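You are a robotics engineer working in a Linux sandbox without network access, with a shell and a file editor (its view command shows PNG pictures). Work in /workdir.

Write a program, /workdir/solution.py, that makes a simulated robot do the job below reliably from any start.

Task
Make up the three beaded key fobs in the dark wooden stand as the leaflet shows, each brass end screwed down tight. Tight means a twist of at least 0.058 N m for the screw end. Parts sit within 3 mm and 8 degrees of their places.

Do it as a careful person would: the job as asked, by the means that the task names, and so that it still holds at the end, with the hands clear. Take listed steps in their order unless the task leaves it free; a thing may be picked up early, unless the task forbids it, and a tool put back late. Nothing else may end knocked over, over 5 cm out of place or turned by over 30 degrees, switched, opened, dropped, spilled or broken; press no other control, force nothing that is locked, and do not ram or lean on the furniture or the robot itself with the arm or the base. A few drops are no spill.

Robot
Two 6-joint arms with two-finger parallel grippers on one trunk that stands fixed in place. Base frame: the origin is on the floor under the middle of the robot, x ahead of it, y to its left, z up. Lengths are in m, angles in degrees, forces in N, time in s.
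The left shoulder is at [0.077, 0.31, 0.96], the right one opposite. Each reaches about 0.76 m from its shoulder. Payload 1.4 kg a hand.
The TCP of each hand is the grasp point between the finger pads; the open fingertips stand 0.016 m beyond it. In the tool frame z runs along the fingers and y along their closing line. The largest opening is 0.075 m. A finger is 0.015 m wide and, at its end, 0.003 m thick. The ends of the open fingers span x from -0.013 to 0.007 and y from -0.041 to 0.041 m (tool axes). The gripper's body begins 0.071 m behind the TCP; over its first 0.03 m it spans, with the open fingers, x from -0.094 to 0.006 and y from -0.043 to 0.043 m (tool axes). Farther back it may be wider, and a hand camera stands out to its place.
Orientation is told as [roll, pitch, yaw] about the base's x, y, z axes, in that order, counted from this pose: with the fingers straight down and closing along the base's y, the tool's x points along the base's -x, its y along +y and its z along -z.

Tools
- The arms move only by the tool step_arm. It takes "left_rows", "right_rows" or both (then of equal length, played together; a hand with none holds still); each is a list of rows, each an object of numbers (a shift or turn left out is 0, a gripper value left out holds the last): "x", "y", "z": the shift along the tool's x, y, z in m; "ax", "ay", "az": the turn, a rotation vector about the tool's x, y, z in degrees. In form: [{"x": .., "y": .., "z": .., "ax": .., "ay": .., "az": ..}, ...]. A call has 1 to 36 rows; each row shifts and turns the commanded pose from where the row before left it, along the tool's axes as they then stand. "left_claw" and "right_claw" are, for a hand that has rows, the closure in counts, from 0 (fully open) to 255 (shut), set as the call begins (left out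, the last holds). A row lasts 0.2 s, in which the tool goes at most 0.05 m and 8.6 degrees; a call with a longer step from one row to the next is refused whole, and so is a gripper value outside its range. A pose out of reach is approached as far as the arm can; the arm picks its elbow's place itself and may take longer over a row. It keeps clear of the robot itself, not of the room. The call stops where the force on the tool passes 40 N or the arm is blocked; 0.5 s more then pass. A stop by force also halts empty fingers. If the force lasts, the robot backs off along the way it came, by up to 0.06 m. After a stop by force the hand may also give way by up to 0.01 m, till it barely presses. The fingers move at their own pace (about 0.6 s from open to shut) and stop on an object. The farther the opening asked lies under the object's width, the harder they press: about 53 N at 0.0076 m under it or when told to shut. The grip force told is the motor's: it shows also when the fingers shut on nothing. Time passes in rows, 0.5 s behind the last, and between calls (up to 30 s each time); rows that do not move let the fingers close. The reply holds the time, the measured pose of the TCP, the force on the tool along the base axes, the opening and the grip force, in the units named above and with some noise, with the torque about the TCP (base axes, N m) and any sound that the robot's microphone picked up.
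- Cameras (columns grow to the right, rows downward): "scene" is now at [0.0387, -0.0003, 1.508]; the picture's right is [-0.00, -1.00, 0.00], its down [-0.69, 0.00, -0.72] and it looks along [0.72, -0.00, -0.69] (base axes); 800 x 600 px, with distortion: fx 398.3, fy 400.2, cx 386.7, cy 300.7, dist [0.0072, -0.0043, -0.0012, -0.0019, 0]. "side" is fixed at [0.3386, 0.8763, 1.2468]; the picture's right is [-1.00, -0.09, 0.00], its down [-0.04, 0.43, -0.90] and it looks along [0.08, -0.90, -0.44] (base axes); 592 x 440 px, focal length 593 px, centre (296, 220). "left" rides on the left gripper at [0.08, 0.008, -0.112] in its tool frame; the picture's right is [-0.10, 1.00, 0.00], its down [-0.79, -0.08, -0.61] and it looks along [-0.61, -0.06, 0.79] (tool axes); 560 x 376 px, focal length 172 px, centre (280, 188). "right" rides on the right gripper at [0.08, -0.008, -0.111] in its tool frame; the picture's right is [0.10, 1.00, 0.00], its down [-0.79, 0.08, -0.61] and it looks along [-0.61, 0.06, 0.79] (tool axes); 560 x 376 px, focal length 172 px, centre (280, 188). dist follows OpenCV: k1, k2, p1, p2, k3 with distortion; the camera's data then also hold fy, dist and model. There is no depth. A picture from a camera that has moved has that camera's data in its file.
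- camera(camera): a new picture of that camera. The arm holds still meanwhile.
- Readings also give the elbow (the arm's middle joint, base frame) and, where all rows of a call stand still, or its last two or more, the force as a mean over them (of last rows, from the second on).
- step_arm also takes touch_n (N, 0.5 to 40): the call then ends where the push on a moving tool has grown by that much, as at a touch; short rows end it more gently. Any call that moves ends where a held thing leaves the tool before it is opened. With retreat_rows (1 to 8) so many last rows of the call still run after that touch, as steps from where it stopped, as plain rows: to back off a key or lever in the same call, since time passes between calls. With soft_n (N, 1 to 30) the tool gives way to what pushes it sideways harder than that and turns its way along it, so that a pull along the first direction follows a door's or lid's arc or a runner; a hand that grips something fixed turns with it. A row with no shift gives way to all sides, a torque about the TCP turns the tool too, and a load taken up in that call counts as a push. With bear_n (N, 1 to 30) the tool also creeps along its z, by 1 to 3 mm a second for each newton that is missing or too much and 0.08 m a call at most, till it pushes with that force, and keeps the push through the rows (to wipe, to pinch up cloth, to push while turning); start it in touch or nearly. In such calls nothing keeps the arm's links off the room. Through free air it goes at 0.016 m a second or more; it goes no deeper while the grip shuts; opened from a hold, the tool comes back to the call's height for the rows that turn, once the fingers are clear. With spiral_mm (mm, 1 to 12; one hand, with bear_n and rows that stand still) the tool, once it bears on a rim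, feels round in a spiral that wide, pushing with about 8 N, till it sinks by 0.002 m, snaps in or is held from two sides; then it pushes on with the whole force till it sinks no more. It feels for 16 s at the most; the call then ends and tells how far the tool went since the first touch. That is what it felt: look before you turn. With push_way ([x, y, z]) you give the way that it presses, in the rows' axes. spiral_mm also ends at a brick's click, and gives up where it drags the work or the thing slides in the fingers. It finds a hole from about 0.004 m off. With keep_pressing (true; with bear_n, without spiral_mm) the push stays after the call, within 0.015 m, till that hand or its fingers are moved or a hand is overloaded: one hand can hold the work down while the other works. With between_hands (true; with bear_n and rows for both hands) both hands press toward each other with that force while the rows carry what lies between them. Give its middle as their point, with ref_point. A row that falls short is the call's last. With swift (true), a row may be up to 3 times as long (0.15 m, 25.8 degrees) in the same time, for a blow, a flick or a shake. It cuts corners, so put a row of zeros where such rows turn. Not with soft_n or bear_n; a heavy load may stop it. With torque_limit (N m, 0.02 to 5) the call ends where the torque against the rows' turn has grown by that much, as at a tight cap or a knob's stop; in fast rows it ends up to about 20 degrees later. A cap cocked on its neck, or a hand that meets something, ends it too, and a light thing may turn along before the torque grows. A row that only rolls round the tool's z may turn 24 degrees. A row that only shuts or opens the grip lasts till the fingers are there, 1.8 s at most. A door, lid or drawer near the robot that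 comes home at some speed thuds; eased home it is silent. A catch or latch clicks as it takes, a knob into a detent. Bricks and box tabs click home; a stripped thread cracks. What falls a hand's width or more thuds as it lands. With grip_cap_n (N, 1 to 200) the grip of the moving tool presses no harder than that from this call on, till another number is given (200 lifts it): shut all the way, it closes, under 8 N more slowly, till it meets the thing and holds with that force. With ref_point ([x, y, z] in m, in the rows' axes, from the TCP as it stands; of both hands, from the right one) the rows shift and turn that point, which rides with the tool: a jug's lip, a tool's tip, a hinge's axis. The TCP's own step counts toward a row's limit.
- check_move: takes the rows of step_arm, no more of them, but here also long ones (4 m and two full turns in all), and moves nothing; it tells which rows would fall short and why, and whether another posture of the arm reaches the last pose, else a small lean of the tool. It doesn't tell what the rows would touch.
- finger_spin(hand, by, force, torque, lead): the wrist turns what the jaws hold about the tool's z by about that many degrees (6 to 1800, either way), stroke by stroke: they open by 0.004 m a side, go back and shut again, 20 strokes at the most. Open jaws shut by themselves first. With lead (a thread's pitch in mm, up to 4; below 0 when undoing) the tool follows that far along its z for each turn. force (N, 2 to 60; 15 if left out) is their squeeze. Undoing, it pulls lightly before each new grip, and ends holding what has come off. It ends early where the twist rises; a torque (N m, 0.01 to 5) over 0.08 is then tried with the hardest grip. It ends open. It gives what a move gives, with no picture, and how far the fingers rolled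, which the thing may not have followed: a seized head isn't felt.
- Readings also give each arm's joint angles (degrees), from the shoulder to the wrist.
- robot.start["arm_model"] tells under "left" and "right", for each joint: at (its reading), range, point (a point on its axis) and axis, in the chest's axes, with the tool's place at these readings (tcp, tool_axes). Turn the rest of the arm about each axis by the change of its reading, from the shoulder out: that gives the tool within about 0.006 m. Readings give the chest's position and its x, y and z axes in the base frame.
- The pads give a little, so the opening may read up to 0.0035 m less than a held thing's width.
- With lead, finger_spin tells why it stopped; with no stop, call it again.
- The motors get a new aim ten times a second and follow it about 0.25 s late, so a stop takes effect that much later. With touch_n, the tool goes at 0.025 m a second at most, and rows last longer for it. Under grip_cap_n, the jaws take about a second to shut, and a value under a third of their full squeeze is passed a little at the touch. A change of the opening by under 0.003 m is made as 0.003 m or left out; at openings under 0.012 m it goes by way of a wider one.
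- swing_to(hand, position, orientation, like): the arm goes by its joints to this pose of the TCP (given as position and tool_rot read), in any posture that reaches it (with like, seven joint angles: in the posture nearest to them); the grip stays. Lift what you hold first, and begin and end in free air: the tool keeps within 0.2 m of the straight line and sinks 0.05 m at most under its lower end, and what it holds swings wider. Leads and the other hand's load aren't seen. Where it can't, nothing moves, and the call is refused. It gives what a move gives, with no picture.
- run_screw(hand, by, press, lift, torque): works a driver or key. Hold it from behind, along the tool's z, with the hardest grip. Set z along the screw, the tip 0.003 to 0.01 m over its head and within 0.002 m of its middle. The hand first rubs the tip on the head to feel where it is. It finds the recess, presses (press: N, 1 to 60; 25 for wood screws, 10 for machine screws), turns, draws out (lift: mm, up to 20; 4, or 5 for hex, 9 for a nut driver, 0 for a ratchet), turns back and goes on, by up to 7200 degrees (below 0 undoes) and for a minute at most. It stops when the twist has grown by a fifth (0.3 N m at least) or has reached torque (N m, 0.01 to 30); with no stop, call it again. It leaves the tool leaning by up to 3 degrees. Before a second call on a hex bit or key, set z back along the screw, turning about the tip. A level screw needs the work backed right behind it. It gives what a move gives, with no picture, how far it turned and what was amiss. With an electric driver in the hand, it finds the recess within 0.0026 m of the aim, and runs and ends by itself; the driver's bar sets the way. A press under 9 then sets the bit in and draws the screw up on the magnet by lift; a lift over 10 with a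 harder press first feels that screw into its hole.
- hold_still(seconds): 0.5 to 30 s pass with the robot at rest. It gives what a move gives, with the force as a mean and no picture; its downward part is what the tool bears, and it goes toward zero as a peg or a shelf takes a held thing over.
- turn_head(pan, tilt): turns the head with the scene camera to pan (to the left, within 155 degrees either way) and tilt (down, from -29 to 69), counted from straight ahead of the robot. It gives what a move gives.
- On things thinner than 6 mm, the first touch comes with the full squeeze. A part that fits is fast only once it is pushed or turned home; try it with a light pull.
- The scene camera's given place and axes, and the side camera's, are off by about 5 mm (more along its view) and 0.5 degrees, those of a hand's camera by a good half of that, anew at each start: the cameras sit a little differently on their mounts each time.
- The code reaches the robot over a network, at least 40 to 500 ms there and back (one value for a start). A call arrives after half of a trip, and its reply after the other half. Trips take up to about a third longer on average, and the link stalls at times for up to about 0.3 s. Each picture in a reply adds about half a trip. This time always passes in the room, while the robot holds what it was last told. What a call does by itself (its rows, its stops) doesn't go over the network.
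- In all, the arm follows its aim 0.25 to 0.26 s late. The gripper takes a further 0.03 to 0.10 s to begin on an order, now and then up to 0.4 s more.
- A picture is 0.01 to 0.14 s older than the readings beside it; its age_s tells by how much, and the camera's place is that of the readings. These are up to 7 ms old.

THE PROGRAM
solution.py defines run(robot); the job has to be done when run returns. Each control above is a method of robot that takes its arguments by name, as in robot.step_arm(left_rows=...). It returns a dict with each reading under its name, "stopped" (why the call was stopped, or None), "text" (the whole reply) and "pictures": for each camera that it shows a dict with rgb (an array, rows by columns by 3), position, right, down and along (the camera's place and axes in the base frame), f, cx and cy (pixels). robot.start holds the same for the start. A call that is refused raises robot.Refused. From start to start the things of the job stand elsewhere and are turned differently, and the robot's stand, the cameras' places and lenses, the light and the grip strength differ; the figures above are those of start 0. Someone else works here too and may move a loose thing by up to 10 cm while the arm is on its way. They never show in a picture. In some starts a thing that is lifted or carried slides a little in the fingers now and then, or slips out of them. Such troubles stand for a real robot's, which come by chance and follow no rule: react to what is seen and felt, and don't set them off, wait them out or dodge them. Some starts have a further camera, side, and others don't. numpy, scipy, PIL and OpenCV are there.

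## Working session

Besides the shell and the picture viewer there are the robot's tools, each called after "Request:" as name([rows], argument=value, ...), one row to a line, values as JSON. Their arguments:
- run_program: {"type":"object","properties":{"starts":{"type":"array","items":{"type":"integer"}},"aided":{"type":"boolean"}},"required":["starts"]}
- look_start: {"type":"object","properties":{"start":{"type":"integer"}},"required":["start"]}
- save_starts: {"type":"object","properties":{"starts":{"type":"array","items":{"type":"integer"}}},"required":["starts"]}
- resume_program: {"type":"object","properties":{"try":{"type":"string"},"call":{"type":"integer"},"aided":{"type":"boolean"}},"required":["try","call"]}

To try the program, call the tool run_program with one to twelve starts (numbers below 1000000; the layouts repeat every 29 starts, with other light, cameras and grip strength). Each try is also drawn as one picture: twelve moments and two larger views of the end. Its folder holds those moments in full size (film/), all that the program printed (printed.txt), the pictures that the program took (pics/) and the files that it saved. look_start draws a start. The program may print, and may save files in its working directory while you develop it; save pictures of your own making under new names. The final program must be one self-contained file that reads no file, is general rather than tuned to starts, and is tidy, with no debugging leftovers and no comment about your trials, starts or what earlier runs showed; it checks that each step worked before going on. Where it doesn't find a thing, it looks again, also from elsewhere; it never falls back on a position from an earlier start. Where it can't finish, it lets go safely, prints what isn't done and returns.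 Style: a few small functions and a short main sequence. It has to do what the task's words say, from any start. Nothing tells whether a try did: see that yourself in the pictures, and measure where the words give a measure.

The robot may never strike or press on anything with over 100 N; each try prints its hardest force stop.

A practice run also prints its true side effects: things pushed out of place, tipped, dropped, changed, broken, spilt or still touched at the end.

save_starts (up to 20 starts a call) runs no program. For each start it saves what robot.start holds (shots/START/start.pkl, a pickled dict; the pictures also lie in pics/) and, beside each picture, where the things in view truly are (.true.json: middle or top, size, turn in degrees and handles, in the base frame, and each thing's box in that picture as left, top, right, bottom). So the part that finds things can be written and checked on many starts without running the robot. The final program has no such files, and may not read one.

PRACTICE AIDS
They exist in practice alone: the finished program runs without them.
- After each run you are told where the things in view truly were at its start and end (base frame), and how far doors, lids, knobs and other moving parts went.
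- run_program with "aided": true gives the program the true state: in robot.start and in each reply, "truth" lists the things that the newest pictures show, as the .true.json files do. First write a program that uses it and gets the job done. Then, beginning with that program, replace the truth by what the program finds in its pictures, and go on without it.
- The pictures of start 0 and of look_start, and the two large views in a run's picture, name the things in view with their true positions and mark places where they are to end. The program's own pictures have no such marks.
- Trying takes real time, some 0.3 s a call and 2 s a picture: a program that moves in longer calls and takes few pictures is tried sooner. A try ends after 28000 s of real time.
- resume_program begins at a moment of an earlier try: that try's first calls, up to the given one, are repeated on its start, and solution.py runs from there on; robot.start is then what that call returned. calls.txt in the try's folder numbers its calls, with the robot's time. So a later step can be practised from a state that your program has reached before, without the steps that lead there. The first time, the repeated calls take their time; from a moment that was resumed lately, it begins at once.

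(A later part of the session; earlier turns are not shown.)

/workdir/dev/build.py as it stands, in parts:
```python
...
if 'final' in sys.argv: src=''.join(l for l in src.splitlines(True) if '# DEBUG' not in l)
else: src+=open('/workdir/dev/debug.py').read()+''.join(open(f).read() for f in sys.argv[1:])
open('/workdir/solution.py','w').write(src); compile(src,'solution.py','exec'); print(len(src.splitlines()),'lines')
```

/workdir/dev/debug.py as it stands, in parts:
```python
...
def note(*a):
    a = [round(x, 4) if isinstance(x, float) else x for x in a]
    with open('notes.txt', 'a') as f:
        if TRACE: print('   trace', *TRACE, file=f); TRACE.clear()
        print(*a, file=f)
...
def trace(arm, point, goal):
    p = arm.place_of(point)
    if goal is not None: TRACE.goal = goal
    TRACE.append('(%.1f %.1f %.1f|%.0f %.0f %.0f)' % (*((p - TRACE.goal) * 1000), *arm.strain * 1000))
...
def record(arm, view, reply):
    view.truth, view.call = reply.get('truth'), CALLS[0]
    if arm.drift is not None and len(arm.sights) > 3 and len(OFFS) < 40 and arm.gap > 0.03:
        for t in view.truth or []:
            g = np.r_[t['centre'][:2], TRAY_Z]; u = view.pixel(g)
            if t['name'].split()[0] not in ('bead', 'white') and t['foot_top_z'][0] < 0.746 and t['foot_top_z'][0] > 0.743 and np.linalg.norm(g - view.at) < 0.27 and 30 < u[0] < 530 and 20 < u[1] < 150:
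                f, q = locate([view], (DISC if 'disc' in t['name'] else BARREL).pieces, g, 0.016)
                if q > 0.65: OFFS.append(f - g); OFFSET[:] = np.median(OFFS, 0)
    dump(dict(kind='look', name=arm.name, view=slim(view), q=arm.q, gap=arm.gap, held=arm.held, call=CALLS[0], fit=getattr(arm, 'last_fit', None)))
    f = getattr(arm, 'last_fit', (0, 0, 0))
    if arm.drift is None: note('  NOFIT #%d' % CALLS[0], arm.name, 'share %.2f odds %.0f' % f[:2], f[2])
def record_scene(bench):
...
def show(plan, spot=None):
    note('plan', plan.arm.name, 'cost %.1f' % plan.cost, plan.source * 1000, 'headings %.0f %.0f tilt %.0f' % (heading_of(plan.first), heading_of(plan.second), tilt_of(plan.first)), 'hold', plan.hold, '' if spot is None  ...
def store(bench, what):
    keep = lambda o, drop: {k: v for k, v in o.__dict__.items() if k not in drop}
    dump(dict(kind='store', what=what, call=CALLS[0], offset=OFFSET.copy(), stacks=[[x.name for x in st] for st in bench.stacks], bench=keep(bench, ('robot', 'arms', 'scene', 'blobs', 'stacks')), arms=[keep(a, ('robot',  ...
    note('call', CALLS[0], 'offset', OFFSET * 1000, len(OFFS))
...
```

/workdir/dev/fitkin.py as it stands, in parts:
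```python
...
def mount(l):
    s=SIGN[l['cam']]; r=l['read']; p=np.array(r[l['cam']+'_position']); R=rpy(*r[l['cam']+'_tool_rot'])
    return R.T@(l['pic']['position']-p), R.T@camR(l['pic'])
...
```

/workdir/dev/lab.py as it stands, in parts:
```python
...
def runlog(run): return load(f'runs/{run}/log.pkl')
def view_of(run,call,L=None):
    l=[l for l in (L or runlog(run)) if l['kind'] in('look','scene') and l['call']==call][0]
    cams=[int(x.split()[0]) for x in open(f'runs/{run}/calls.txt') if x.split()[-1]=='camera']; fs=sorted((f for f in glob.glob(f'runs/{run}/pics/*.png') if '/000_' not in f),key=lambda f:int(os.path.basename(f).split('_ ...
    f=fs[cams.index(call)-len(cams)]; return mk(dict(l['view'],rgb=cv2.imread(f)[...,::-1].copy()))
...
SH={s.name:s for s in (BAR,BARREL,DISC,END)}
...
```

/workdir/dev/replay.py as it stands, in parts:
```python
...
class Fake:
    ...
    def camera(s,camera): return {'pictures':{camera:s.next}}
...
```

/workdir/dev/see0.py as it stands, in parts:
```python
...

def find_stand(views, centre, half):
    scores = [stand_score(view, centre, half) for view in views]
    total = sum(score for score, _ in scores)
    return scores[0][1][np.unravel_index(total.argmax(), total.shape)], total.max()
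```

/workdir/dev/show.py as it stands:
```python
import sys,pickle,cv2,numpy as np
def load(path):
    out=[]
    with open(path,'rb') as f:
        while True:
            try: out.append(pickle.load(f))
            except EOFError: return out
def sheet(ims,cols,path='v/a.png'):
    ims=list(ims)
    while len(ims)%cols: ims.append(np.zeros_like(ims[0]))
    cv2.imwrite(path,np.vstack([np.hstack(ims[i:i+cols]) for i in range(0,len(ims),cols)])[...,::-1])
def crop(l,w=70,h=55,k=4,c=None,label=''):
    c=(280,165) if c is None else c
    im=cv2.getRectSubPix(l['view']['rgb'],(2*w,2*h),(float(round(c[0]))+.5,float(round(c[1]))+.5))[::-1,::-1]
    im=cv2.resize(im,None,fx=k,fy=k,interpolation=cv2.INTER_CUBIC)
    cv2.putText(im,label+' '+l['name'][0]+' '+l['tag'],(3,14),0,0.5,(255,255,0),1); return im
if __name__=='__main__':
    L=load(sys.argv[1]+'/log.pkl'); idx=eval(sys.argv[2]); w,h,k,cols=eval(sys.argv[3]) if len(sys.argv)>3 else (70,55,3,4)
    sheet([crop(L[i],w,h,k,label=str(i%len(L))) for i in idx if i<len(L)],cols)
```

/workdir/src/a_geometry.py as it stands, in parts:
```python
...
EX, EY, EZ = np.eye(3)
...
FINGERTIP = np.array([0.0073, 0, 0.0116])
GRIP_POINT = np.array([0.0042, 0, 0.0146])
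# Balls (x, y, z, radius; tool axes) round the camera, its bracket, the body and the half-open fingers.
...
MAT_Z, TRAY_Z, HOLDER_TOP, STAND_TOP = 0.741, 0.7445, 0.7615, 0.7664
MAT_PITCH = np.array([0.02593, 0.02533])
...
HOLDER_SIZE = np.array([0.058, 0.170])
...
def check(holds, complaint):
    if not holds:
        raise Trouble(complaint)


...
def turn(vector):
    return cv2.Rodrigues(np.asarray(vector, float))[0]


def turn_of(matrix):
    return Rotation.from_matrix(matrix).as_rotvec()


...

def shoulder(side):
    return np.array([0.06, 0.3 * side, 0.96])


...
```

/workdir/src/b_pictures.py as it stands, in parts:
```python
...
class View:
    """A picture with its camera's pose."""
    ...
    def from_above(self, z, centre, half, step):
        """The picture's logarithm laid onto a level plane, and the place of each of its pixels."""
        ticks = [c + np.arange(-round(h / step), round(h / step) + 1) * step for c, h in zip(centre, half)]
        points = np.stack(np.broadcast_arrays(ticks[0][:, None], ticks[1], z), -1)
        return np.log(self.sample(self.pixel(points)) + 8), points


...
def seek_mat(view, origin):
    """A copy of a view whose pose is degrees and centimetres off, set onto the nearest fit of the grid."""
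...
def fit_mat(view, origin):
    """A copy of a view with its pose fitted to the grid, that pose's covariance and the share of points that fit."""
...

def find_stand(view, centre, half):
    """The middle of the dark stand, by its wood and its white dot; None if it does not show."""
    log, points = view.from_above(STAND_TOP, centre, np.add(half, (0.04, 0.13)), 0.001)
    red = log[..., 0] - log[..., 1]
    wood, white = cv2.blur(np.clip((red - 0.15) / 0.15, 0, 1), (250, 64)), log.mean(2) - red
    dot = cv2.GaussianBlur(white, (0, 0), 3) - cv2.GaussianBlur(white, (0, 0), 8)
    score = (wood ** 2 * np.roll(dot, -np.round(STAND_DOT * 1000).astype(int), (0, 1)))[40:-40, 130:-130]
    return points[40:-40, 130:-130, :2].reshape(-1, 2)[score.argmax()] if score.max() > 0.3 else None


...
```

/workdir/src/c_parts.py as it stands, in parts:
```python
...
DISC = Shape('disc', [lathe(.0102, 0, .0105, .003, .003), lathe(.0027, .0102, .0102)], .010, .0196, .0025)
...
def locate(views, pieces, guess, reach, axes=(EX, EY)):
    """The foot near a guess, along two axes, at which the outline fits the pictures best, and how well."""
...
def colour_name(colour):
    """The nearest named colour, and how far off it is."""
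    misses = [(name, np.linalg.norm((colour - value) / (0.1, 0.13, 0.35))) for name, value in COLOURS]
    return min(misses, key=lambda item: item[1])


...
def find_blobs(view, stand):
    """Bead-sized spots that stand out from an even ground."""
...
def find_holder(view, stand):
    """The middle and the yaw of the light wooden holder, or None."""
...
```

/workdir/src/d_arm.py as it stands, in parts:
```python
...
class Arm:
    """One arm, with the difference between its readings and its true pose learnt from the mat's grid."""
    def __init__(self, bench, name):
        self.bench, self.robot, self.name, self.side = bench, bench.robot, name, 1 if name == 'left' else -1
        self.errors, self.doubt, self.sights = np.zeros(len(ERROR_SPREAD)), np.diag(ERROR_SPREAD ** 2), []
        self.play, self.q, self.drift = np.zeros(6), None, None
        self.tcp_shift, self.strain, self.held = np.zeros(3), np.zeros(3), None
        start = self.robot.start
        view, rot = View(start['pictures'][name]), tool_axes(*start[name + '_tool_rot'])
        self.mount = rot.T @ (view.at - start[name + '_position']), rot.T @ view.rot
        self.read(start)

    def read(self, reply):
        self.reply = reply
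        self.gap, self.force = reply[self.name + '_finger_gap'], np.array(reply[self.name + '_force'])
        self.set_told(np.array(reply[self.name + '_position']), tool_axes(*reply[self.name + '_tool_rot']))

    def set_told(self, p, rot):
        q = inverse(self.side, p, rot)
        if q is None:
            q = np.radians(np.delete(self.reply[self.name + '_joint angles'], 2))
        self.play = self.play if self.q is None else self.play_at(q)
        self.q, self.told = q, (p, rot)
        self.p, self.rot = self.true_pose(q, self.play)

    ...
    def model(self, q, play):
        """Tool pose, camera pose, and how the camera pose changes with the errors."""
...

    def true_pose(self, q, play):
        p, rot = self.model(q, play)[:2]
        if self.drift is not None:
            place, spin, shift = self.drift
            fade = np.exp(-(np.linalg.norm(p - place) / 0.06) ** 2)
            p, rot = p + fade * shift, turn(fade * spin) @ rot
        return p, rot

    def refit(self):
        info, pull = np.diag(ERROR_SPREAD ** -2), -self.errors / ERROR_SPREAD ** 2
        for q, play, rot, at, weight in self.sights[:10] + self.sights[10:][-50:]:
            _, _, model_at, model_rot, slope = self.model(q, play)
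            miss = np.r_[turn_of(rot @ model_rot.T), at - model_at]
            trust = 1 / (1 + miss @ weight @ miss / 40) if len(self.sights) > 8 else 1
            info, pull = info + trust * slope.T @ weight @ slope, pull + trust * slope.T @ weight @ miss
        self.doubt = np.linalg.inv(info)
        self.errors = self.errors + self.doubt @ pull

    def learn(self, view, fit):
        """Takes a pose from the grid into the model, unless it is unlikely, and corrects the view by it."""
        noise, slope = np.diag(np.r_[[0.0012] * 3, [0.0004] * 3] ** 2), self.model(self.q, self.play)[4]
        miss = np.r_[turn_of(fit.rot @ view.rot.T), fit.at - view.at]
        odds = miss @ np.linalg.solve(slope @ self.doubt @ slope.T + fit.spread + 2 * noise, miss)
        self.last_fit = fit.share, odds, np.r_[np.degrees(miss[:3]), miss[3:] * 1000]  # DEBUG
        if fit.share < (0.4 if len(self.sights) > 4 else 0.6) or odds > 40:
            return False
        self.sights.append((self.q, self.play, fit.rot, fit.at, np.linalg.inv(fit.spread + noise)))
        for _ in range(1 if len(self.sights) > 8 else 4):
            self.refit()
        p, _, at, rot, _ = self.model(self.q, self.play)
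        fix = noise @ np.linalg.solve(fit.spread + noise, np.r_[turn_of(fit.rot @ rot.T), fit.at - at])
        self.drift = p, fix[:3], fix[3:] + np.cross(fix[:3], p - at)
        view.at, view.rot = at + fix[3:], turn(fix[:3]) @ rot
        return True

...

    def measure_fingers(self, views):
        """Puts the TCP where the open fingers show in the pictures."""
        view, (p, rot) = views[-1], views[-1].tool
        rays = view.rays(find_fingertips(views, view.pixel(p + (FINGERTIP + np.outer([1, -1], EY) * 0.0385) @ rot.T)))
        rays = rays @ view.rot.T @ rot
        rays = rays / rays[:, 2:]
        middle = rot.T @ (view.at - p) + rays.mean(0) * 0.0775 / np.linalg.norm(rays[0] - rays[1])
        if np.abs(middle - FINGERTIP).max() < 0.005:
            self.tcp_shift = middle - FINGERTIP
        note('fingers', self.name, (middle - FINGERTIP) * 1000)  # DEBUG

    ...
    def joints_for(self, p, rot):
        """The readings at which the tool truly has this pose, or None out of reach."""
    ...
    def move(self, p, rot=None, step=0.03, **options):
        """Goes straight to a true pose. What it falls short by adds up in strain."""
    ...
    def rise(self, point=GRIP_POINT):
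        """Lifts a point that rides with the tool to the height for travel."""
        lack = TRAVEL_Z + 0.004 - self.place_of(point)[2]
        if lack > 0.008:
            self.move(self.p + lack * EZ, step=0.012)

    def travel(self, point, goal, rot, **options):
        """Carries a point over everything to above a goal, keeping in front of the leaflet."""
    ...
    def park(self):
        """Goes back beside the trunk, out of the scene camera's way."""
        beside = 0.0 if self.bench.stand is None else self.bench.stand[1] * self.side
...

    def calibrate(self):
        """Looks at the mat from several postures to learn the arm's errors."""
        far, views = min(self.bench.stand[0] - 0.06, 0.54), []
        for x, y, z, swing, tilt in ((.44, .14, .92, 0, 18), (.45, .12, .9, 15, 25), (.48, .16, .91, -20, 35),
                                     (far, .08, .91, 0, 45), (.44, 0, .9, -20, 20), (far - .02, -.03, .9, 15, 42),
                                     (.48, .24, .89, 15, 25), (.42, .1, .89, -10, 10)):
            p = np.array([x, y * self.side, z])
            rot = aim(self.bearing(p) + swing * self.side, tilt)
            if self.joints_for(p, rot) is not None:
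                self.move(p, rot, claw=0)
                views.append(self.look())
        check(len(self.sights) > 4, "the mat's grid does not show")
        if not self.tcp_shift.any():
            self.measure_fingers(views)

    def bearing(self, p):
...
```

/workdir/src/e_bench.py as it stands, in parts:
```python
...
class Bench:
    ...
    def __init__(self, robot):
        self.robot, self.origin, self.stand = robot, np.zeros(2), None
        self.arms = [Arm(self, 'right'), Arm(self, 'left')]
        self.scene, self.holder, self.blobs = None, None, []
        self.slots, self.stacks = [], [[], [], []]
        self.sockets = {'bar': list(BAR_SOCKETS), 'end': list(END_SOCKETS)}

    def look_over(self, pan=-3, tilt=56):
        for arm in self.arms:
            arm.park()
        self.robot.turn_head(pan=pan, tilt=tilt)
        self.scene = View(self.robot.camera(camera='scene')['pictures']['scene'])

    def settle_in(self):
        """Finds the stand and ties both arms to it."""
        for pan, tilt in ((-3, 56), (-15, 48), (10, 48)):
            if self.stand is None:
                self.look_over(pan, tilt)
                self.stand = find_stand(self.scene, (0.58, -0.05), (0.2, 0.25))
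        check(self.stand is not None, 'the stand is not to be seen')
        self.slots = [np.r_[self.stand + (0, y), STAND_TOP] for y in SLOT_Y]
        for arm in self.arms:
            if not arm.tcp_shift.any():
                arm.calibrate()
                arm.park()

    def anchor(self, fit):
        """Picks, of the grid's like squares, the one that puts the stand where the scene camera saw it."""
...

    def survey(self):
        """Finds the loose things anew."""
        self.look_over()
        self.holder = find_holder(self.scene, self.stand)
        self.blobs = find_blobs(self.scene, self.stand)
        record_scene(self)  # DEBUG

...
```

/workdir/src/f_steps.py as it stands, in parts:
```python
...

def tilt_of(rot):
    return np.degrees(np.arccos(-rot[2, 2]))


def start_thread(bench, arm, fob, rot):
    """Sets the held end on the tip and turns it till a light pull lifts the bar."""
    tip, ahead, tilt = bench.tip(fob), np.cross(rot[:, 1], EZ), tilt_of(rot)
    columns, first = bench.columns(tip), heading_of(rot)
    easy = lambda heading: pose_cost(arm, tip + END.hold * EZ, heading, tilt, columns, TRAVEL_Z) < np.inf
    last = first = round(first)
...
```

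View /workdir/v/a.png

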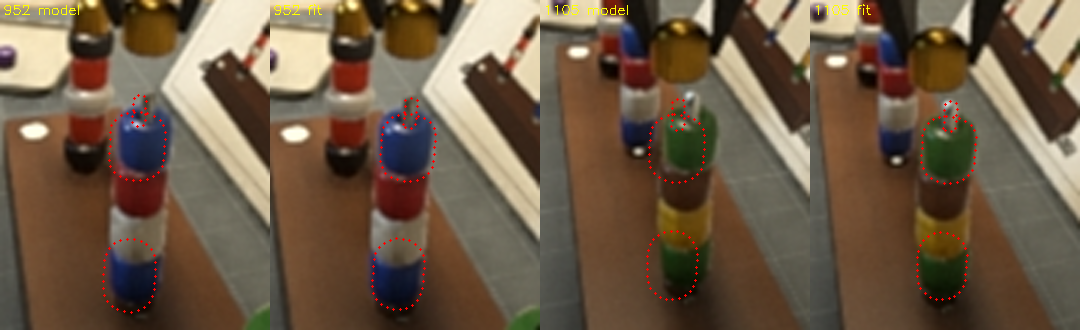

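```bash
cd /workdir; export OMP_NUM_THREADS=1; echo blocked $(cat runs/021_*/notes.txt | grep -c "^blocked") released $(cat runs/021_*/notes.txt | grep -c "^release"); grep -h "^blocked" runs/021_*/notes.txt; cat > /tmp/a.py <<'E'
exec(open('dev/lab.py').read())
import re
R=[l for r in sorted(glob.glob('runs/021_*')) for l in runlog(r[5:]) if l['kind']=='report']
for key in sorted({(r['what'],r['shape']) for r in R}):
    S=[r for r in R if (r['what'],r['shape'])==key]; e=np.array([r['extra'] for r in S])*1000; sc=np.array([r['score'] for r in S])
    print(key,len(S),'score',np.percentile(sc,[0,5,50]).round(2),'mean',e.mean(0).round(1),'sd',e.std(0).round(1),'min',e.min(0).round(1),'max',e.max(0).round(1))
T=''.join(open(f).read() for f in sorted(glob.glob('runs/021_*/notes.txt')))
num=lambda s:[float(x) for x in s.split()]
for sh in('barrel','disc'):
    e=np.array([num(m) for m in re.findall(r'in hand #\d+ %s .*truth \w+ \[(.*?)\]'%sh,T)]); print(sh,'in hand vs truth',e.mean(0).round(1),e.std(0).round(1),np.abs(e).max(0))
e=np.array([num(m) for m in re.findall(r'release \[(.*?)\]',T)]); print('release',e.mean(0).round(1),e.std(0).round(1),e.min(0),e.max(0))
C={}
for c,sh,v,q in re.findall(r'colour (\w+) (\w+) \[(.*?)\] .*\) ([\d.]+)',T): C.setdefault((c,sh),[]).append(num(v)+[float(q)])
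for k,v in sorted(C.items()): v=np.array(v); print(k,len(v),np.median(v,0).round(2),v.min(0).round(2),v.max(0).round(2))
print(re.findall(r'set on .*\nturned .*',re.sub(r'   trace.*\n','',T)))
E
python3 /tmp/a.py
```

```text
blocked 10 released 51
blocked at [ 3.   -1.32 -0.29]
blocked at [ 3.58 -1.93 -0.04]
blocked at [ 2.74 -1.65 -0.22]
blocked at [ 3.23 -1.94 -0.52]
blocked at [ 3.28 -2.56  0.72]
blocked at [ 3.11 -3.03  0.92]
blocked at [ 3.12 -1.57  0.52]
blocked at [ 6.96 -3.37  1.05]
blocked at [ 2.31  0.65 -0.08]
blocked at [4.85 0.84 0.57]
('confirm', 'bar') 18 score [0.67 0.7  0.75] mean [0.  0.1 1.8] sd [0.  0.3 0.8] min [ 0.  -0.2  0.4] max [0.  0.6 2.8]
('confirm', 'barrel') 41 score [0.51 0.54 0.72] mean [0.  0.3 0.7] sd [0.  0.7 1.7] min [ 0.  -1.2 -4.3] max [0.  1.2 2.6]
('confirm', 'disc') 12 score [0.53 0.54 0.59] mean [0.  0.2 0.5] sd [0.  0.3 1.1] min [ 0.  -0.3 -1.5] max [0.  0.9 2.3]
('confirm', 'end') 5 score [0.75 0.75 0.78] mean [ 0.  -0.1 -0.6] sd [0.  0.3 0.9] min [ 0.  -0.5 -2.1] max [0.  0.4 0.5]
('in hand', 'bar') 38 score [0.52 0.58 0.67] mean [0.  0.1 1.3] sd [0.  0.2 1.5] min [ 0.  -0.5 -4.1] max [0.  0.5 3.1]
('in hand', 'barrel') 90 score [0.64 0.71 0.78] mean [0.  0.1 0.1] sd [0.  0.6 0.6] min [ 0.  -1.2 -2.1] max [0.  1.3 1. ]
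('in hand', 'disc') 32 score [0.59 0.62 0.78] mean [0.  0.2 0.4] sd [0.  0.5 0.4] min [ 0.  -1.3 -0.3] max [0.  1.1 1.3]
('in hand', 'end') 14 score [0.76 0.77 0.8 ] mean [ 0.  -0.1  0.4] sd [0.  0.4 0.7] min [ 0.  -0.8 -1.4] max [0.  0.4 1.2]
('pull', 'barrel') 4 score [0.69 0.69 0.72] mean [6.4 0.  6. ] sd [1.2 0.  2.6] min [5.3 0.  3.7] max [ 8.3  0.  10. ]
('pull', 'disc') 3 score [0.66 0.67 0.75] mean [6.5 0.  5.9] sd [0.5 0.  0.3] min [6.1 0.  5.6] max [7.2 0.  6.2]
('rod', 'bar') 61 score [0.45 0.5  0.64] mean [ 0.6 -0.3  0. ] sd [2.6 1.1 0. ] min [-4.4 -5.   0. ] max [6.3 0.7 0. ]
('sight', 'bar') 36 score [0.56 0.59 0.64] mean [0.8 0.1 0. ] sd [1.9 1.1 0. ] min [-2.3 -1.8  0. ] max [4.  1.6 0. ]
('sight', 'barrel') 82 score [0.44 0.52 0.84] mean [-0.1  1.4  0. ] sd [2.6 2.9 0. ] min [-5.1 -3.4  0. ] max [5.2 6.6 0. ]
('sight', 'disc') 30 score [0.39 0.39 0.86] mean [-1.6 -3.1  0. ] sd [5.4 7.8 0. ] min [-12.9 -19.3   0. ] max [4.2 5.2 0. ]
('sight', 'end') 14 score [0.74 0.75 0.85] mean [-0.2  1.   0. ] sd [1.9 0.7 0. ] min [-3.2 -0.6  0. ] max [2.2 1.8 0. ]
('slot', 'bar') 19 score [0.88 0.88 0.89] mean [0.7 0.3 0. ] sd [0.5 0.3 0. ] min [-0.1 -0.4  0. ] max [1.9 1.1 0. ]
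('socket', 'bar') 18 score [0.89 0.89 0.89] mean [-0.8 -0.5 17. ] sd [0.6 0.4 0. ] min [-2.  -1.2 17. ] max [ 0.2  0.5 17. ]
barrel in hand vs truth [-0.4 -0.1  0.1] [0.6 0.6 0.6] [1.7 1.5 2.5]
disc in hand vs truth [-1.1  0.   0.2] [0.7 0.6 0.6] [2.2 1.4 2.1]
release [-0.  -0.1  5.4] [0.7 0.5 1.6] [-1.48 -1.53  2.4 ] [2.12 1.19 9.48]
('black', 'disc') 9 [ 0.07 -0.05 -0.56  0.86] [ 0.06 -0.08 -0.66  0.81] [ 1.01 -0.03 -0.34  1.35]
('blue', 'barrel') 8 [-0.24  0.63 -0.71  0.75] [-0.33  0.44 -0.96  0.71] [-0.14  0.75 -0.53  0.75]
('brown', 'barrel') 4 [ 0.36 -0.32 -0.71  0.74] [ 0.33 -0.34 -0.87  0.73] [ 0.39 -0.26 -0.67  0.76]
('green', 'barrel') 9 [-0.3  -0.56 -0.78  0.75] [-0.43 -0.59 -1.06  0.73] [-0.19 -0.5  -0.63  0.8 ]
('orange', 'barrel') 8 [ 1.   -0.46 -0.7   0.75] [ 0.94 -0.52 -0.93  0.71] [ 1.07 -0.38 -0.57  0.81]
('red', 'barrel') 4 [ 0.94 -0.09 -0.76  0.76] [ 0.86 -0.1  -0.82  0.75] [ 0.99 -0.06 -0.61  0.76]
('white', 'barrel') 4 [ 0.04 -0.01  0.2   0.75] [ 0.02 -0.03  0.1   0.71] [0.05 0.01 0.34 0.77]
('white', 'disc') 4 [ 0.06 -0.04  0.6   0.77] [ 0.03 -0.08  0.45  0.77] [0.09 0.   0.72 0.85]
('yellow', 'barrel') 4 [ 0.24 -1.23 -0.22  0.8 ] [ 0.21 -1.31 -0.32  0.77] [ 0.33 -1.2  -0.17  0.82]
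['set on [ 1.78 -0.3  -4.59] [ -5.12   1.69 -11.68]\nturned [-1.17 -2.45 -4.78]', 'set on [ 0.52  0.77 -1.47] [ -4.2   -2.7  -13.07]\nturned [ 0.09 -0.79 -4.31]', 'set on [ 2.15  1.59 -1.17] [ -5.15  -2.61 -11.04]\nturned [-0.2   0.28 -5.29]', 'set on [ 2.31 -0.32 -3.76] [ -3.91   2.52 -11.13]\nturned [ 1.08 -5.43 -3.01]', 'set on [ 2.94  1.8  -4.55] [ -5.93  -4.34 -11.39]\nturned [ 3.13 -3.   -5.54]', 'set on [ 2.34  1.66 -4.9 ] [ -3.94  -5.77 -11.95]\nturned [ 3.37 -2.78 -5.83]', 'set on [ 2.89  1.75 -5.16] [ -6.5   -3.7  -12.75]\nturned [ 3.53 -3.14 -5.46]']
```

```bash
cd /workdir; grep -c "^blocked" runs/021_*/notes.txt; for s in 0 5 7 13; do grep -B6 -A0 "^blocked" runs/021_start$s/notes.txt | grep -E "in hand|trace|blocked" | cut -c1-330; done | head -44
```

```text
runs/021_start0/notes.txt:6
runs/021_start1/notes.txt:0
runs/021_start13/notes.txt:2
runs/021_start2/notes.txt:0
runs/021_start5/notes.txt:0
runs/021_start7/notes.txt:2
   trace (-1.7 0.8 7.3|1 -0 2) (1.4 1.0 6.2|-1 -1 0) (0.3 0.8 4.4|-0 -1 -0) (0.6 -0.1 2.0|-1 -1 -1) (1.0 -0.1 -0.1|-2 -1 -1)
  in hand #278 disc score 0.81 [0.  0.4 0.6] truth black [-1.4  0.6  0.6] tilt 0
  in hand #280 disc score 0.84 [0.  0.3 0.7] truth black [-1.4  0.5  0.3] tilt 0
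   trace (0.9 -1.0 14.7|-1 1 -0) (0.4 0.3 12.3|-1 0 -0) (1.4 -0.9 8.6|-2 1 1) (1.8 -1.2 8.4|-3 2 -2) (2.6 -1.1 8.6|-5 3 -4) (0.8 -0.2 7.9|-5 2 -6) (1.4 -0.7 7.7|-6 3 -8) (0.8 -0.8 7.3|-6 3 -10) (3.0 -1.3 7.7|-9 4 -13)
blocked at [ 3.   -1.32 -0.29]
  in hand #294 disc score 0.83 [0.  0.5 1.3] truth black [-2.2  0.1  0.3] tilt 0
  in hand #296 disc score 0.84 [0.  0.4 0.8] truth black [-2.2  0.9 -0.4] tilt 0
   trace (-0.3 -1.4 12.4|0 1 1) (-0.7 -1.1 8.2|1 2 3) (-0.3 -1.1 8.7|1 2 0) (1.7 -0.2 9.0|-1 2 -3) (0.1 0.2 8.3|-1 2 -4) (2.2 -0.6 8.4|-3 3 -7) (2.9 -0.4 8.8|-4 3 -10) (1.3 -0.9 8.0|-4 3 -12)
blocked at [ 3.58 -1.93 -0.04]
   trace (-0.7 -0.4 9.4|1 -0 0) (-0.7 -0.4 6.1|1 0 1) (-0.3 -0.1 4.4|1 0 0) (-2.2 -0.0 -0.2|3 0 2)
  in hand #553 barrel score 0.83 [0.  0.8 0.1] truth red [-0.8 -0.2  0.2] tilt 0
  in hand #555 barrel score 0.71 [ 0.   0.6 -0.1] truth red [-0.3 -1.   0.3] tilt 0
   trace (1.6 -0.6 17.2|-2 1 -3) (0.4 -1.5 15.2|-2 2 -4) (-0.7 -0.0 8.6|-2 1 1) (-1.2 0.3 6.5|-1 1 0) (0.8 -0.4 8.6|-2 1 -4) (3.1 -1.6 7.9|-4 3 -6) (1.6 -0.8 7.8|-5 3 -9) (2.8 -2.3 7.3|-7 5 -10) (2.7 -1.7 7.8|-8 6 -13)
blocked at [ 2.74 -1.65 -0.22]
  in hand #569 barrel score 0.83 [ 0.   0.9 -0. ] truth red [-0.6 -0.8  0.6] tilt 1
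  in hand #571 barrel score 0.78 [0.  1.  0.6] truth red [-0.3 -0.9 -0. ] tilt 1
   trace (0.1 0.1 13.0|-1 0 -1) (0.8 -0.3 13.8|-1 0 -4) (0.3 0.8 9.6|-1 -0 -3) (2.5 -0.9 8.2|-4 1 -4) (2.2 -1.4 8.7|-5 2 -7) (0.3 -0.0 7.6|-4 1 -8) (1.0 -0.6 7.8|-5 2 -11) (1.1 -0.7 7.5|-5 2 -13)
blocked at [ 3.23 -1.94 -0.52]
   trace (1.4 0.7 10.0|-1 -0 -2) (-0.4 0.1 4.8|-0 -0 1) (-1.5 0.3 1.0|1 -0 2)
  in hand #616 barrel score 0.81 [ 0.   0.9 -0.4] truth brown [-1.3 -0.3  0.6] tilt 0
  in hand #618 barrel score 0.79 [ 0.   0.7 -0.5] truth brown [-1.4  0.1  0.4] tilt 0
   trace (0.1 0.6 15.2|-1 -1 -1) (-0.5 0.7 11.8|-0 -1 -0) (0.9 -0.7 10.8|-1 0 -2) (0.3 -1.6 8.3|-1 1 -2) (1.2 -0.7 8.9|-2 1 -5) (0.3 -1.0 8.0|-2 2 -6) (1.3 -0.5 8.2|-3 2 -9) (3.3 -2.6 8.7|-6 4 -12)
blocked at [ 3.28 -2.56  0.72]
  in hand #631 barrel score 0.80 [ 0.   1.  -0.2] truth brown [-1.7 -1.   1.2] tilt 1
  in hand #633 barrel score 0.79 [ 0.   0.9 -0.7] truth brown [-0.9 -0.3  0.9] tilt 0
   trace (1.4 0.0 13.2|-2 1 -2) (1.6 -0.6 9.5|-3 1 -0) (1.7 -0.8 9.6|-4 2 -3) (-0.1 -0.2 8.6|-3 2 -4) (1.7 -2.4 8.7|-4 4 -7) (0.4 -1.1 8.7|-4 4 -9) (1.1 -1.6 8.9|-5 5 -12)
blocked at [ 3.11 -3.03  0.92]
   trace (-0.3 1.2 10.5|-0 -1 0) (-2.1 1.3 6.2|2 -2 2) (0.8 -0.2 4.9|0 -1 1) (1.1 -0.2 2.8|-1 -1 0) (1.4 -0.2 0.1|-1 -1 1)
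  in hand #227 barrel score 0.79 [ 0.  -0.   0.9] truth blue [-1.1 -0.2  0.2] tilt 0
  in hand #229 barrel score 0.75 [ 0.  -0.   0.8] truth blue [-0.9 -0.2 -0.2] tilt 0
   trace (-0.3 0.1 12.1|0 -1 2) (1.1 0.1 9.8|-1 -1 2) (2.2 0.6 8.9|-2 -1 -0) (2.3 0.5 8.3|-4 -1 -2) (1.7 1.0 8.5|-4 -2 -5) (2.3 0.8 8.2|-6 -2 -7) (4.1 1.4 8.2|-9 -4 -9) (2.3 0.7 7.9|-9 -4 -11)
blocked at [ 2.31  0.65 -0.08]
  in hand #242 barrel score 0.78 [ 0.  -0.1  0.7] truth blue [-1.6 -0.4 -0. ] tilt 1
  in hand #244 barrel score 0.76 [ 0.  -0.1  0.8] truth blue [-1.1 -0.1 -0.2] tilt 0
   trace (1.3 -0.4 15.3|-1 0 -2) (-0.2 -0.7 12.4|-1 1 -1) (0.7 0.4 10.0|-2 -0 -1) (1.0 0.5 9.1|-2 -0 -3) (3.2 1.3 8.6|-5 -1 -5) (3.1 0.7 8.4|-6 -1 -7) (2.2 -0.1 8.7|-7 -1 -10) (2.5 0.1 8.6|-9 -1 -12)
blocked at [4.85 0.84 0.57]
   trace (0.4 -0.2 8.6|-0 0 -1) (-1.0 -0.2 5.1|1 1 0) (-1.6 -0.9 2.3|2 1 0) (0.9 -1.3 0.6|0 2 -0)
  in hand #330 disc score 0.78 [0.  0.3 0.4] truth black [-1.9  0.4 -0.3] tilt 0
  in hand #332 disc score 0.74 [0.  0.3 0.3] truth black [-1.1  0.3  0. ] tilt 1
   trace (-0.2 1.3 9.1|-0 -1 2) (1.5 -0.6 9.0|-2 1 -0) (1.2 -1.3 8.7|-2 2 -2) (0.0 -1.3 8.4|-2 2 -4) (0.8 -2.0 8.7|-2 4 -7) (1.3 -1.9 8.4|-3 5 -9) (3.1 -1.6 8.5|-6 6 -12)
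blocked at [ 3.12 -1.57  0.52]
  in hand #344 disc score 0.79 [0.  0.5 0.3] truth black [-1.8  0.1 -0.1] tilt 0
  in hand #346 disc score 0.77 [0.  0.4 0.3] truth black [-2.  -0.1 -0.3] tilt 0
   trace (-0.3 -1.0 13.5|-0 1 -1) (-0.7 -1.0 11.7|0 1 -1) (0.1 -0.8 9.1|0 2 -1) (1.4 -1.5 8.8|-1 3 -4) (1.3 -2.4 8.5|-2 5 -6) (1.6 -2.7 8.6|-3 6 -8) (2.2 -0.8 8.0|-4 6 -10) (4.7 -2.3 9.0|-8 8 -14)
```

```bash
cd /workdir; sed -n '704,716p' runs/021_start7/calls.txt | tr '\n' ';'; echo; grep -h "in hand" runs/021_*/notes.txt | awk '$4=="barrel"' | grep -E " -(1\.[3-9]|2\.[0-9])\] truth" | head; grep -l "0.2 -2.1\]\| -2.1\] truth" runs/021_*/notes.txt; grep -h "confirm" runs/021_*/notes.txt | grep -E " -[2-9]\.[0-9 ]\] truth"; grep -h "^set on\|^release\|sound\|crack" runs/021_start7/printed.txt | head -3; cat runs/021_start7/printed.txt | head
```

```text
704 805.7 s step_arm;705 805.8 s camera;706 807.7 s step_arm;707 810.7 s step_arm;708 811.5 s step_arm;709 812.3 s step_arm;710 813.1 s step_arm;711 813.9 s step_arm;712 814.6 s step_arm;713 823.0 s step_arm;714 828.5 s step_arm;715 829.2 s step_arm;716 830.0 s step_arm;
  in hand #645 barrel score 0.82 [ 0.   0.8 -2.1] truth brown [-1.  -0.7  1.9] tilt 1
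  in hand #425 barrel score 0.84 [ 0.  -0.1 -1.6] truth yellow [-0.2  0.3  1.2] tilt 0
  in hand #599 barrel score 0.78 [ 0.  -0.2 -1.7] truth blue [-0.7 -0.   1.9] tilt 2
  in hand #601 barrel score 0.78 [ 0.  -0.3 -1.8] truth blue [-0.9 -0.   1.7] tilt 1
runs/021_start0/notes.txt
  confirm #510 barrel score 0.56 [ 0.   0.1 -2.9] truth white [-0.4 -0.6 -1. ] tilt 0
  confirm #333 barrel score 0.54 [ 0.  -1.2 -4.1] truth green [ 0.3 -0.2 -1. ] tilt 0
  confirm #335 barrel score 0.51 [ 0.  -1.  -3.3] truth green [ 0.3 -0.2 -1. ] tilt 0
  confirm #308 barrel score 0.52 [ 0.  -0.  -4.3] truth green [-0.8 -1.1 -1. ] tilt 0
```

```bash
cd /workdir; export OMP_NUM_THREADS=1; cat > /tmp/a.py <<'E'
exec(open('dev/lab.py').read())
out=[]
for run in sorted(glob.glob('runs/021_*')):
    run=run[5:]; L=runlog(run); off=[l for l in L if l['kind']=='store'][-1]['offset']; looks={l['call']:l for l in L if l['kind']=='look'}
    R=[l for l in L if l['kind']=='report']
    for i,r in enumerate(R[:-2]):
        if r['what']=='sight' and r['shape'] in('barrel','disc') and R[i+1]['what']=='in hand' and R[i+2]['what']=='in hand':
            c=min(k for k in looks if k>r['call']); v=view_of(run,c,L); sh=SH[r['shape']]; p,rot=v.tool; ah=np.cross(rot[:,1],EZ)
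            f,s=locate([v],sh.pieces,r['foot'],0.004,(ah,rot[:,1])); e=[]
            for h in R[i+1:i+3]:
                w=looks[h['call']]['view']; t=min(w['truth'],key=lambda t:np.linalg.norm(np.r_[t['centre'][:2],t['foot_top_z'][0]]-h['foot']))
                e.append(np.r_[(np.array(t['centre'])+off-h['foot'])@np.cross(w['tool'][1][:,1],EZ),t['foot_top_z'][0]+.0004-h['foot'][2],h['extra'][2]])
            out.append([sh is DISC,s,(f-r['foot'])@ah*1000,*np.mean(e,0)*1000, (p+rot@GRIP_POINT-r['foot'])@ah*1000,(p+rot@GRIP_POINT-r['foot'])[2]*1000])
A=np.array(out,float)
for k in (0,1):
    B=A[A[:,0]==k]; print(len(B),'score, gripview radial, true radial, true z, inhand z, hand radial, hand z\n',B[:,1:].mean(0).round(2),B[:,1:].std(0).round(2)); print(np.corrcoef(B[:,2:].T)[1].round(2),'resid',(B[:,3]-B[:,2]).mean().round(2),(B[:,3]-B[:,2]).std().round(2))
E
python3 /tmp/a.py
```

```text
39 score, gripview radial, true radial, true z, inhand z, hand radial, hand z
 [ 0.71  1.04  0.16 -0.02  0.1   0.32  3.2 ] [0.05 1.34 0.6  0.51 0.49 1.07 1.07]
[ 0.    1.   -0.35  0.06  0.38 -0.01] resid -0.88 1.47
12 score, gripview radial, true radial, true z, inhand z, hand radial, hand z
 [ 0.71  1.29  0.76 -0.22  0.31  0.68  2.21] [0.11 2.26 0.69 0.53 0.33 1.33 1.11]
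[ 0.56  1.   -0.39  0.02  0.34  0.19] resid -0.53 1.96
```

```bash
cd /workdir; grep -h "^colour" runs/021_*/notes.txt | sed -E "s/colour (\w+) .*\('(\w+)'.*/\1 \2/" | sort | uniq -c | tr '\n' ';'; python3 - <<'E'
p='src/d_arm.py'; s=open(p).read()
def rep(a,b):
    global s
    assert a in s, a
    s=s.replace(a,b)
def between(a,b,new):
    global s
    i=s.index(a); j=s.index(b,i); s=s[:i]+new+s[j:]
rep("self.play, self.q, self.drift = np.zeros(6), None, None","self.play, self.q, self.drifts = np.zeros(6), None, []")
between("    def true_pose(","    def refit(",'''    def true_pose(self, q, play):
        """The model's tool pose, set right by what the latest pictures from like postures showed."""
        p, rot = self.model(q, play)[:2]
        fix, total = np.zeros(6), 0.01
        for age, (posture, drift) in enumerate(self.drifts):
            weight = 0.35 ** age * np.exp(-4 * np.sum((q - posture) ** 2))
            fix, total = fix + weight * drift, total + weight
        return p + fix[3:] / total, turn(fix[:3] / total) @ rot

''')
between("    def learn(","    def measure_fingers(",'''    def learn(self, fit):
        """Takes a camera pose from the grid into the model, unless it may belong to another square."""
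        noise = np.diag(np.r_[[0.0012] * 3, [0.0004] * 3] ** 2)
        _, _, at, rot, slope = self.model(self.q, self.play)
        miss = np.r_[turn_of(fit.rot @ rot.T), fit.at - at]
        odds = miss @ np.linalg.solve(slope @ self.doubt @ slope.T + fit.spread + 2 * noise, miss)
        self.last_fit = fit.share, odds, np.r_[np.degrees(miss[:3]), miss[3:] * 1000], False  # DEBUG
        if fit.share < (0.4 if len(self.sights) > 4 else 0.6) or odds > (160 if fit.share > 0.6 else 40):
            return
        self.last_fit = self.last_fit[:3] + (True,)  # DEBUG
        self.sights.append((self.q, self.play, fit.rot, fit.at, np.linalg.inv(fit.spread + noise)))
        for _ in range(1 if len(self.sights) > 8 else 4):
            self.refit()
        p, _, at, rot, _ = self.model(self.q, self.play)
        noise = noise * max(1, odds / 4)
        fix = noise @ np.linalg.solve(fit.spread + noise, np.r_[turn_of(fit.rot @ rot.T), fit.at - at])
        self.drifts = [(self.q, np.r_[fix[:3], fix[3:] + np.cross(fix[:3], p - at)])] + self.drifts[:5]

    def pose_view(self, view):
        """Gives a picture just taken the true pose of the hand and of its camera."""
        self.p, self.rot = view.tool = self.true_pose(self.q, self.play)
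        view.at = self.p + self.rot @ (self.mount[0] + self.errors[6:9] - self.tcp_shift)
        view.rot = self.rot @ self.mount[1] @ turn(self.errors[9:12])
        return view

    def look(self):
        """A picture of the hand's camera, with its true pose."""
        reply = self.robot.camera(camera=self.name)
        view, origin = View(reply['pictures'][self.name]), self.bench.origin
        rot = view.rot @ self.mount[1].T
        self.set_told(view.at - rot @ self.mount[0], rot)
        fit = fit_mat(self.pose_view(view), origin)
        if len(self.sights) < 6:
            fit = max(fit, fit_mat(seek_mat(view, origin), origin), key=lambda fit: fit.share)
        self.learn(fit)
        self.pose_view(view)
        record(self, view, reply)  # DEBUG
        return view

    def shift_frame(self, shift):
        self.errors[3:6] += shift
        self.sights = [(q, play, rot, at + shift, weight) for q, play, rot, at, weight in self.sights]
        self.set_told(*self.told)

''')
rep("""        if lack > 0.008:
            self.move(self.p + lack * EZ, step=0.012)
""","""        if lack > 0.008:
            goals = [self.p + lack * EZ - back * ahead_of(self.rot) for back in (0, 0.006, 0.015, 0.03, 0.06)]
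            self.move(next((goal for goal in goals if self.joints_for(goal, self.rot) is not None), goals[-1]), step=0.012)
""")
rep("""        check(len(self.sights) > 4, "the mat's grid does not show")
        if not self.tcp_shift.any():
            self.measure_fingers(views)
""","""        check(len(self.sights) > 4, "the mat's grid does not show")
        self.measure_fingers(views)
        return views
""")
rep("self.tcp_shift = middle - FINGERTIP","self.tcp_shift = self.tcp_shift + middle - FINGERTIP")
rep("""            if self.joints_for(p, rot) is not None:
                self.move(p, rot, claw=0)""","""            if self.joints_for(p, rot) is not None:
                self.move(p, rot, claw=0)""")
open(p,'w').write(s)

p='src/a_geometry.py'; s=open(p).read()
rep("def shoulder(side):",'''def tilt_of(rot):
    return np.degrees(np.arccos(-rot[2, 2]))


def ahead_of(rot):
    return np.cross(rot[:, 1], EZ)


def shoulder(side):''')
rep("GRIP_POINT = np.array([0.0042, 0, 0.0146])","GRIP_POINT, PAD = np.array([0.0042, 0, 0.0146]), np.array([0.002, 0, 0.008])")
open(p,'w').write(s)

p='src/b_pictures.py'; s=open(p).read()
rep('''def find_stand(view, centre, half):
    """The middle of the dark stand, by its wood and its white dot; None if it does not show."""
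    log, points = view.from_above(STAND_TOP, centre, np.add(half, (0.04, 0.13)), 0.001)
''','''def find_stand(views, centre, half):
    """The middle of the dark stand, by its wood and its white dot; None if it does not show."""
    logs, places = zip(*(view.from_above(STAND_TOP, centre, np.add(half, (0.04, 0.13)), 0.001) for view in views))
    log, points = np.median(logs, 0), places[0]
''')
open(p,'w').write(s)

p='src/e_bench.py'; s=open(p).read()
rep("find_stand(self.scene, (0.58","find_stand([self.scene], (0.58")
between("        for arm in self.arms:\n            if not arm.tcp_shift.any():","    def survey(",'''        for arm in self.arms:
            if arm not in self.anchored:
                self.anchor(arm, arm.calibrate())
                arm.park()

    def anchor(self, arm, views):
        """Picks, of the grid's like squares, the one that puts the stand where the scene camera saw it."""
        seen = find_stand(views, self.stand, (0.06, 0.06))
        check(seen is not None, "the stand does not show in the hand's pictures")
        shift = self.stand - seen
        if self.anchored:
            shift = np.round(shift / MAT_PITCH) * MAT_PITCH
        else:
            self.origin = self.origin + shift
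        note('anchor', arm.name, (self.stand - seen) * 1000, shift * 1000)  # DEBUG
        arm.shift_frame(np.r_[shift, 0])
        self.anchored.append(arm)

''')
rep("self.arms = [Arm(self, 'right'), Arm(self, 'left')]","self.arms, self.anchored = [Arm(self, 'right'), Arm(self, 'left')], []")
open(p,'w').write(s)
p='dev/debug.py'; s=open(p).read()
rep("if arm.drift is not None and len(arm.sights) > 3 and","if arm in arm.bench.anchored and")
rep("    if arm.drift is None: note(","    if not f[3]: note(")
rep("('robot', 'arms', 'scene', 'blobs', 'stacks')","('robot', 'arms', 'scene', 'blobs', 'stacks', 'anchored')")
rep("('robot', 'bench', 'reply')","('robot', 'bench', 'reply', 'errand')")
open(p,'w').write(s)
E
cat > /tmp/a.py <<'E'
exec(open('dev/lab.py').read())
for run in ('021_start0','021_start5','021_start7','021_start13','021_start2','021_start1'):
    L=runlog(run); off=[l for l in L if l['kind']=='store'][-1]['offset'][:2]; F={}; G=[]
    for l in [l for l in L if l['kind']=='scene'][::3]:
        v=view_of(run,l['call'],L); st=l['stand']; H=find_holder(v,st); T=np.array([t['centre'][:2] for t in l['truth'] if t['foot_top_z'][0]<0.746 and t['name']!='bead bar']+[[9,9]])+off
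        for b in find_blobs(v,st):
            n,m=colour_name(b.colour); a=b.xy-st
            h=(turn(-EZ*np.radians(H[1]))@np.r_[b.xy-H[0],0])[:2]
            if a[0]>(-0.035 if abs(a[1])<0.15 else 0.14) or np.all(np.abs(h)<HOLDER_SIZE/2+[0.012,0.008]): continue
            if np.linalg.norm(T-b.xy,axis=1).min()<0.012: G.append([b.ground[0],m,b.strength,n=='white'])
            elif b.strength>(1.8 if n=='white' else 3) and not(n in('purple','yellow') and b.strength>4): F[(n,*(np.round(a/0.01).astype(int)).tolist())]='%s%s g%.2f m%.1f s%.1f'%(n,(h*1000).round() if np.linalg.norm(h)<0.13 else (a*1000).round(),b.ground[0],m,b.strength)
    G=np.array(G); print(run,len(G),'ground max %.2f miss max %.1f strength min %.1f / white %.1f'%(G[:,0].max(),G[:,1].max(),G[G[:,3]==0,2].min(),G[G[:,3]==1,2].min()),list(F.values()))
E
export OMP_NUM_THREADS=1; python3 /tmp/a.py
```

```text
      8 black black;      1 black red;      8 blue blue;      4 brown brown;      9 green green;      8 orange orange;      4 red red;      8 white white;      4 yellow yellow;021_start0 48 ground max 0.13 miss max 1.5 strength min 5.8 / white 2.2 ['brown[ 136. -178.] g0.33 m1.2 s5.7']
021_start5 52 ground max 0.12 miss max 0.9 strength min 5.9 / white 2.5 ['brown[ 136. -221.] g0.35 m1.3 s5.3', 'brown[ 139. -171.] g0.35 m1.1 s4.9']
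021_start7 48 ground max 0.14 miss max 2.2 strength min 6.1 / white 2.8 ['brown[ 126. -287.] g0.33 m1.2 s5.3', 'brown[ 126. -237.] g0.33 m1.1 s4.9', 'brown[ 127. -186.] g0.38 m1.1 s5.7']
021_start13 51 ground max 0.15 miss max 2.1 strength min 6.5 / white 2.1 []
021_start2 46 ground max 0.15 miss max 1.1 strength min 4.1 / white 2.1 ['brown[ 130. -187.] g0.34 m1.0 s4.5']Traceback (most recent call last):
  File "/tmp/a.py", line 12, in <module>
    G=np.array(G); print(run,len(G),'ground max %.2f miss max %.1f strength min %.1f / white %.1f'%(G[:,0].max(),G[:,1].max(),G[G[:,3]==0,2].min(),G[G[:,3]==1,2].min()),list(F.values()))
                                                                                                    ~^^^^^
IndexError: too many indices for array: array is 1-dimensional, but 2 were indexed
```

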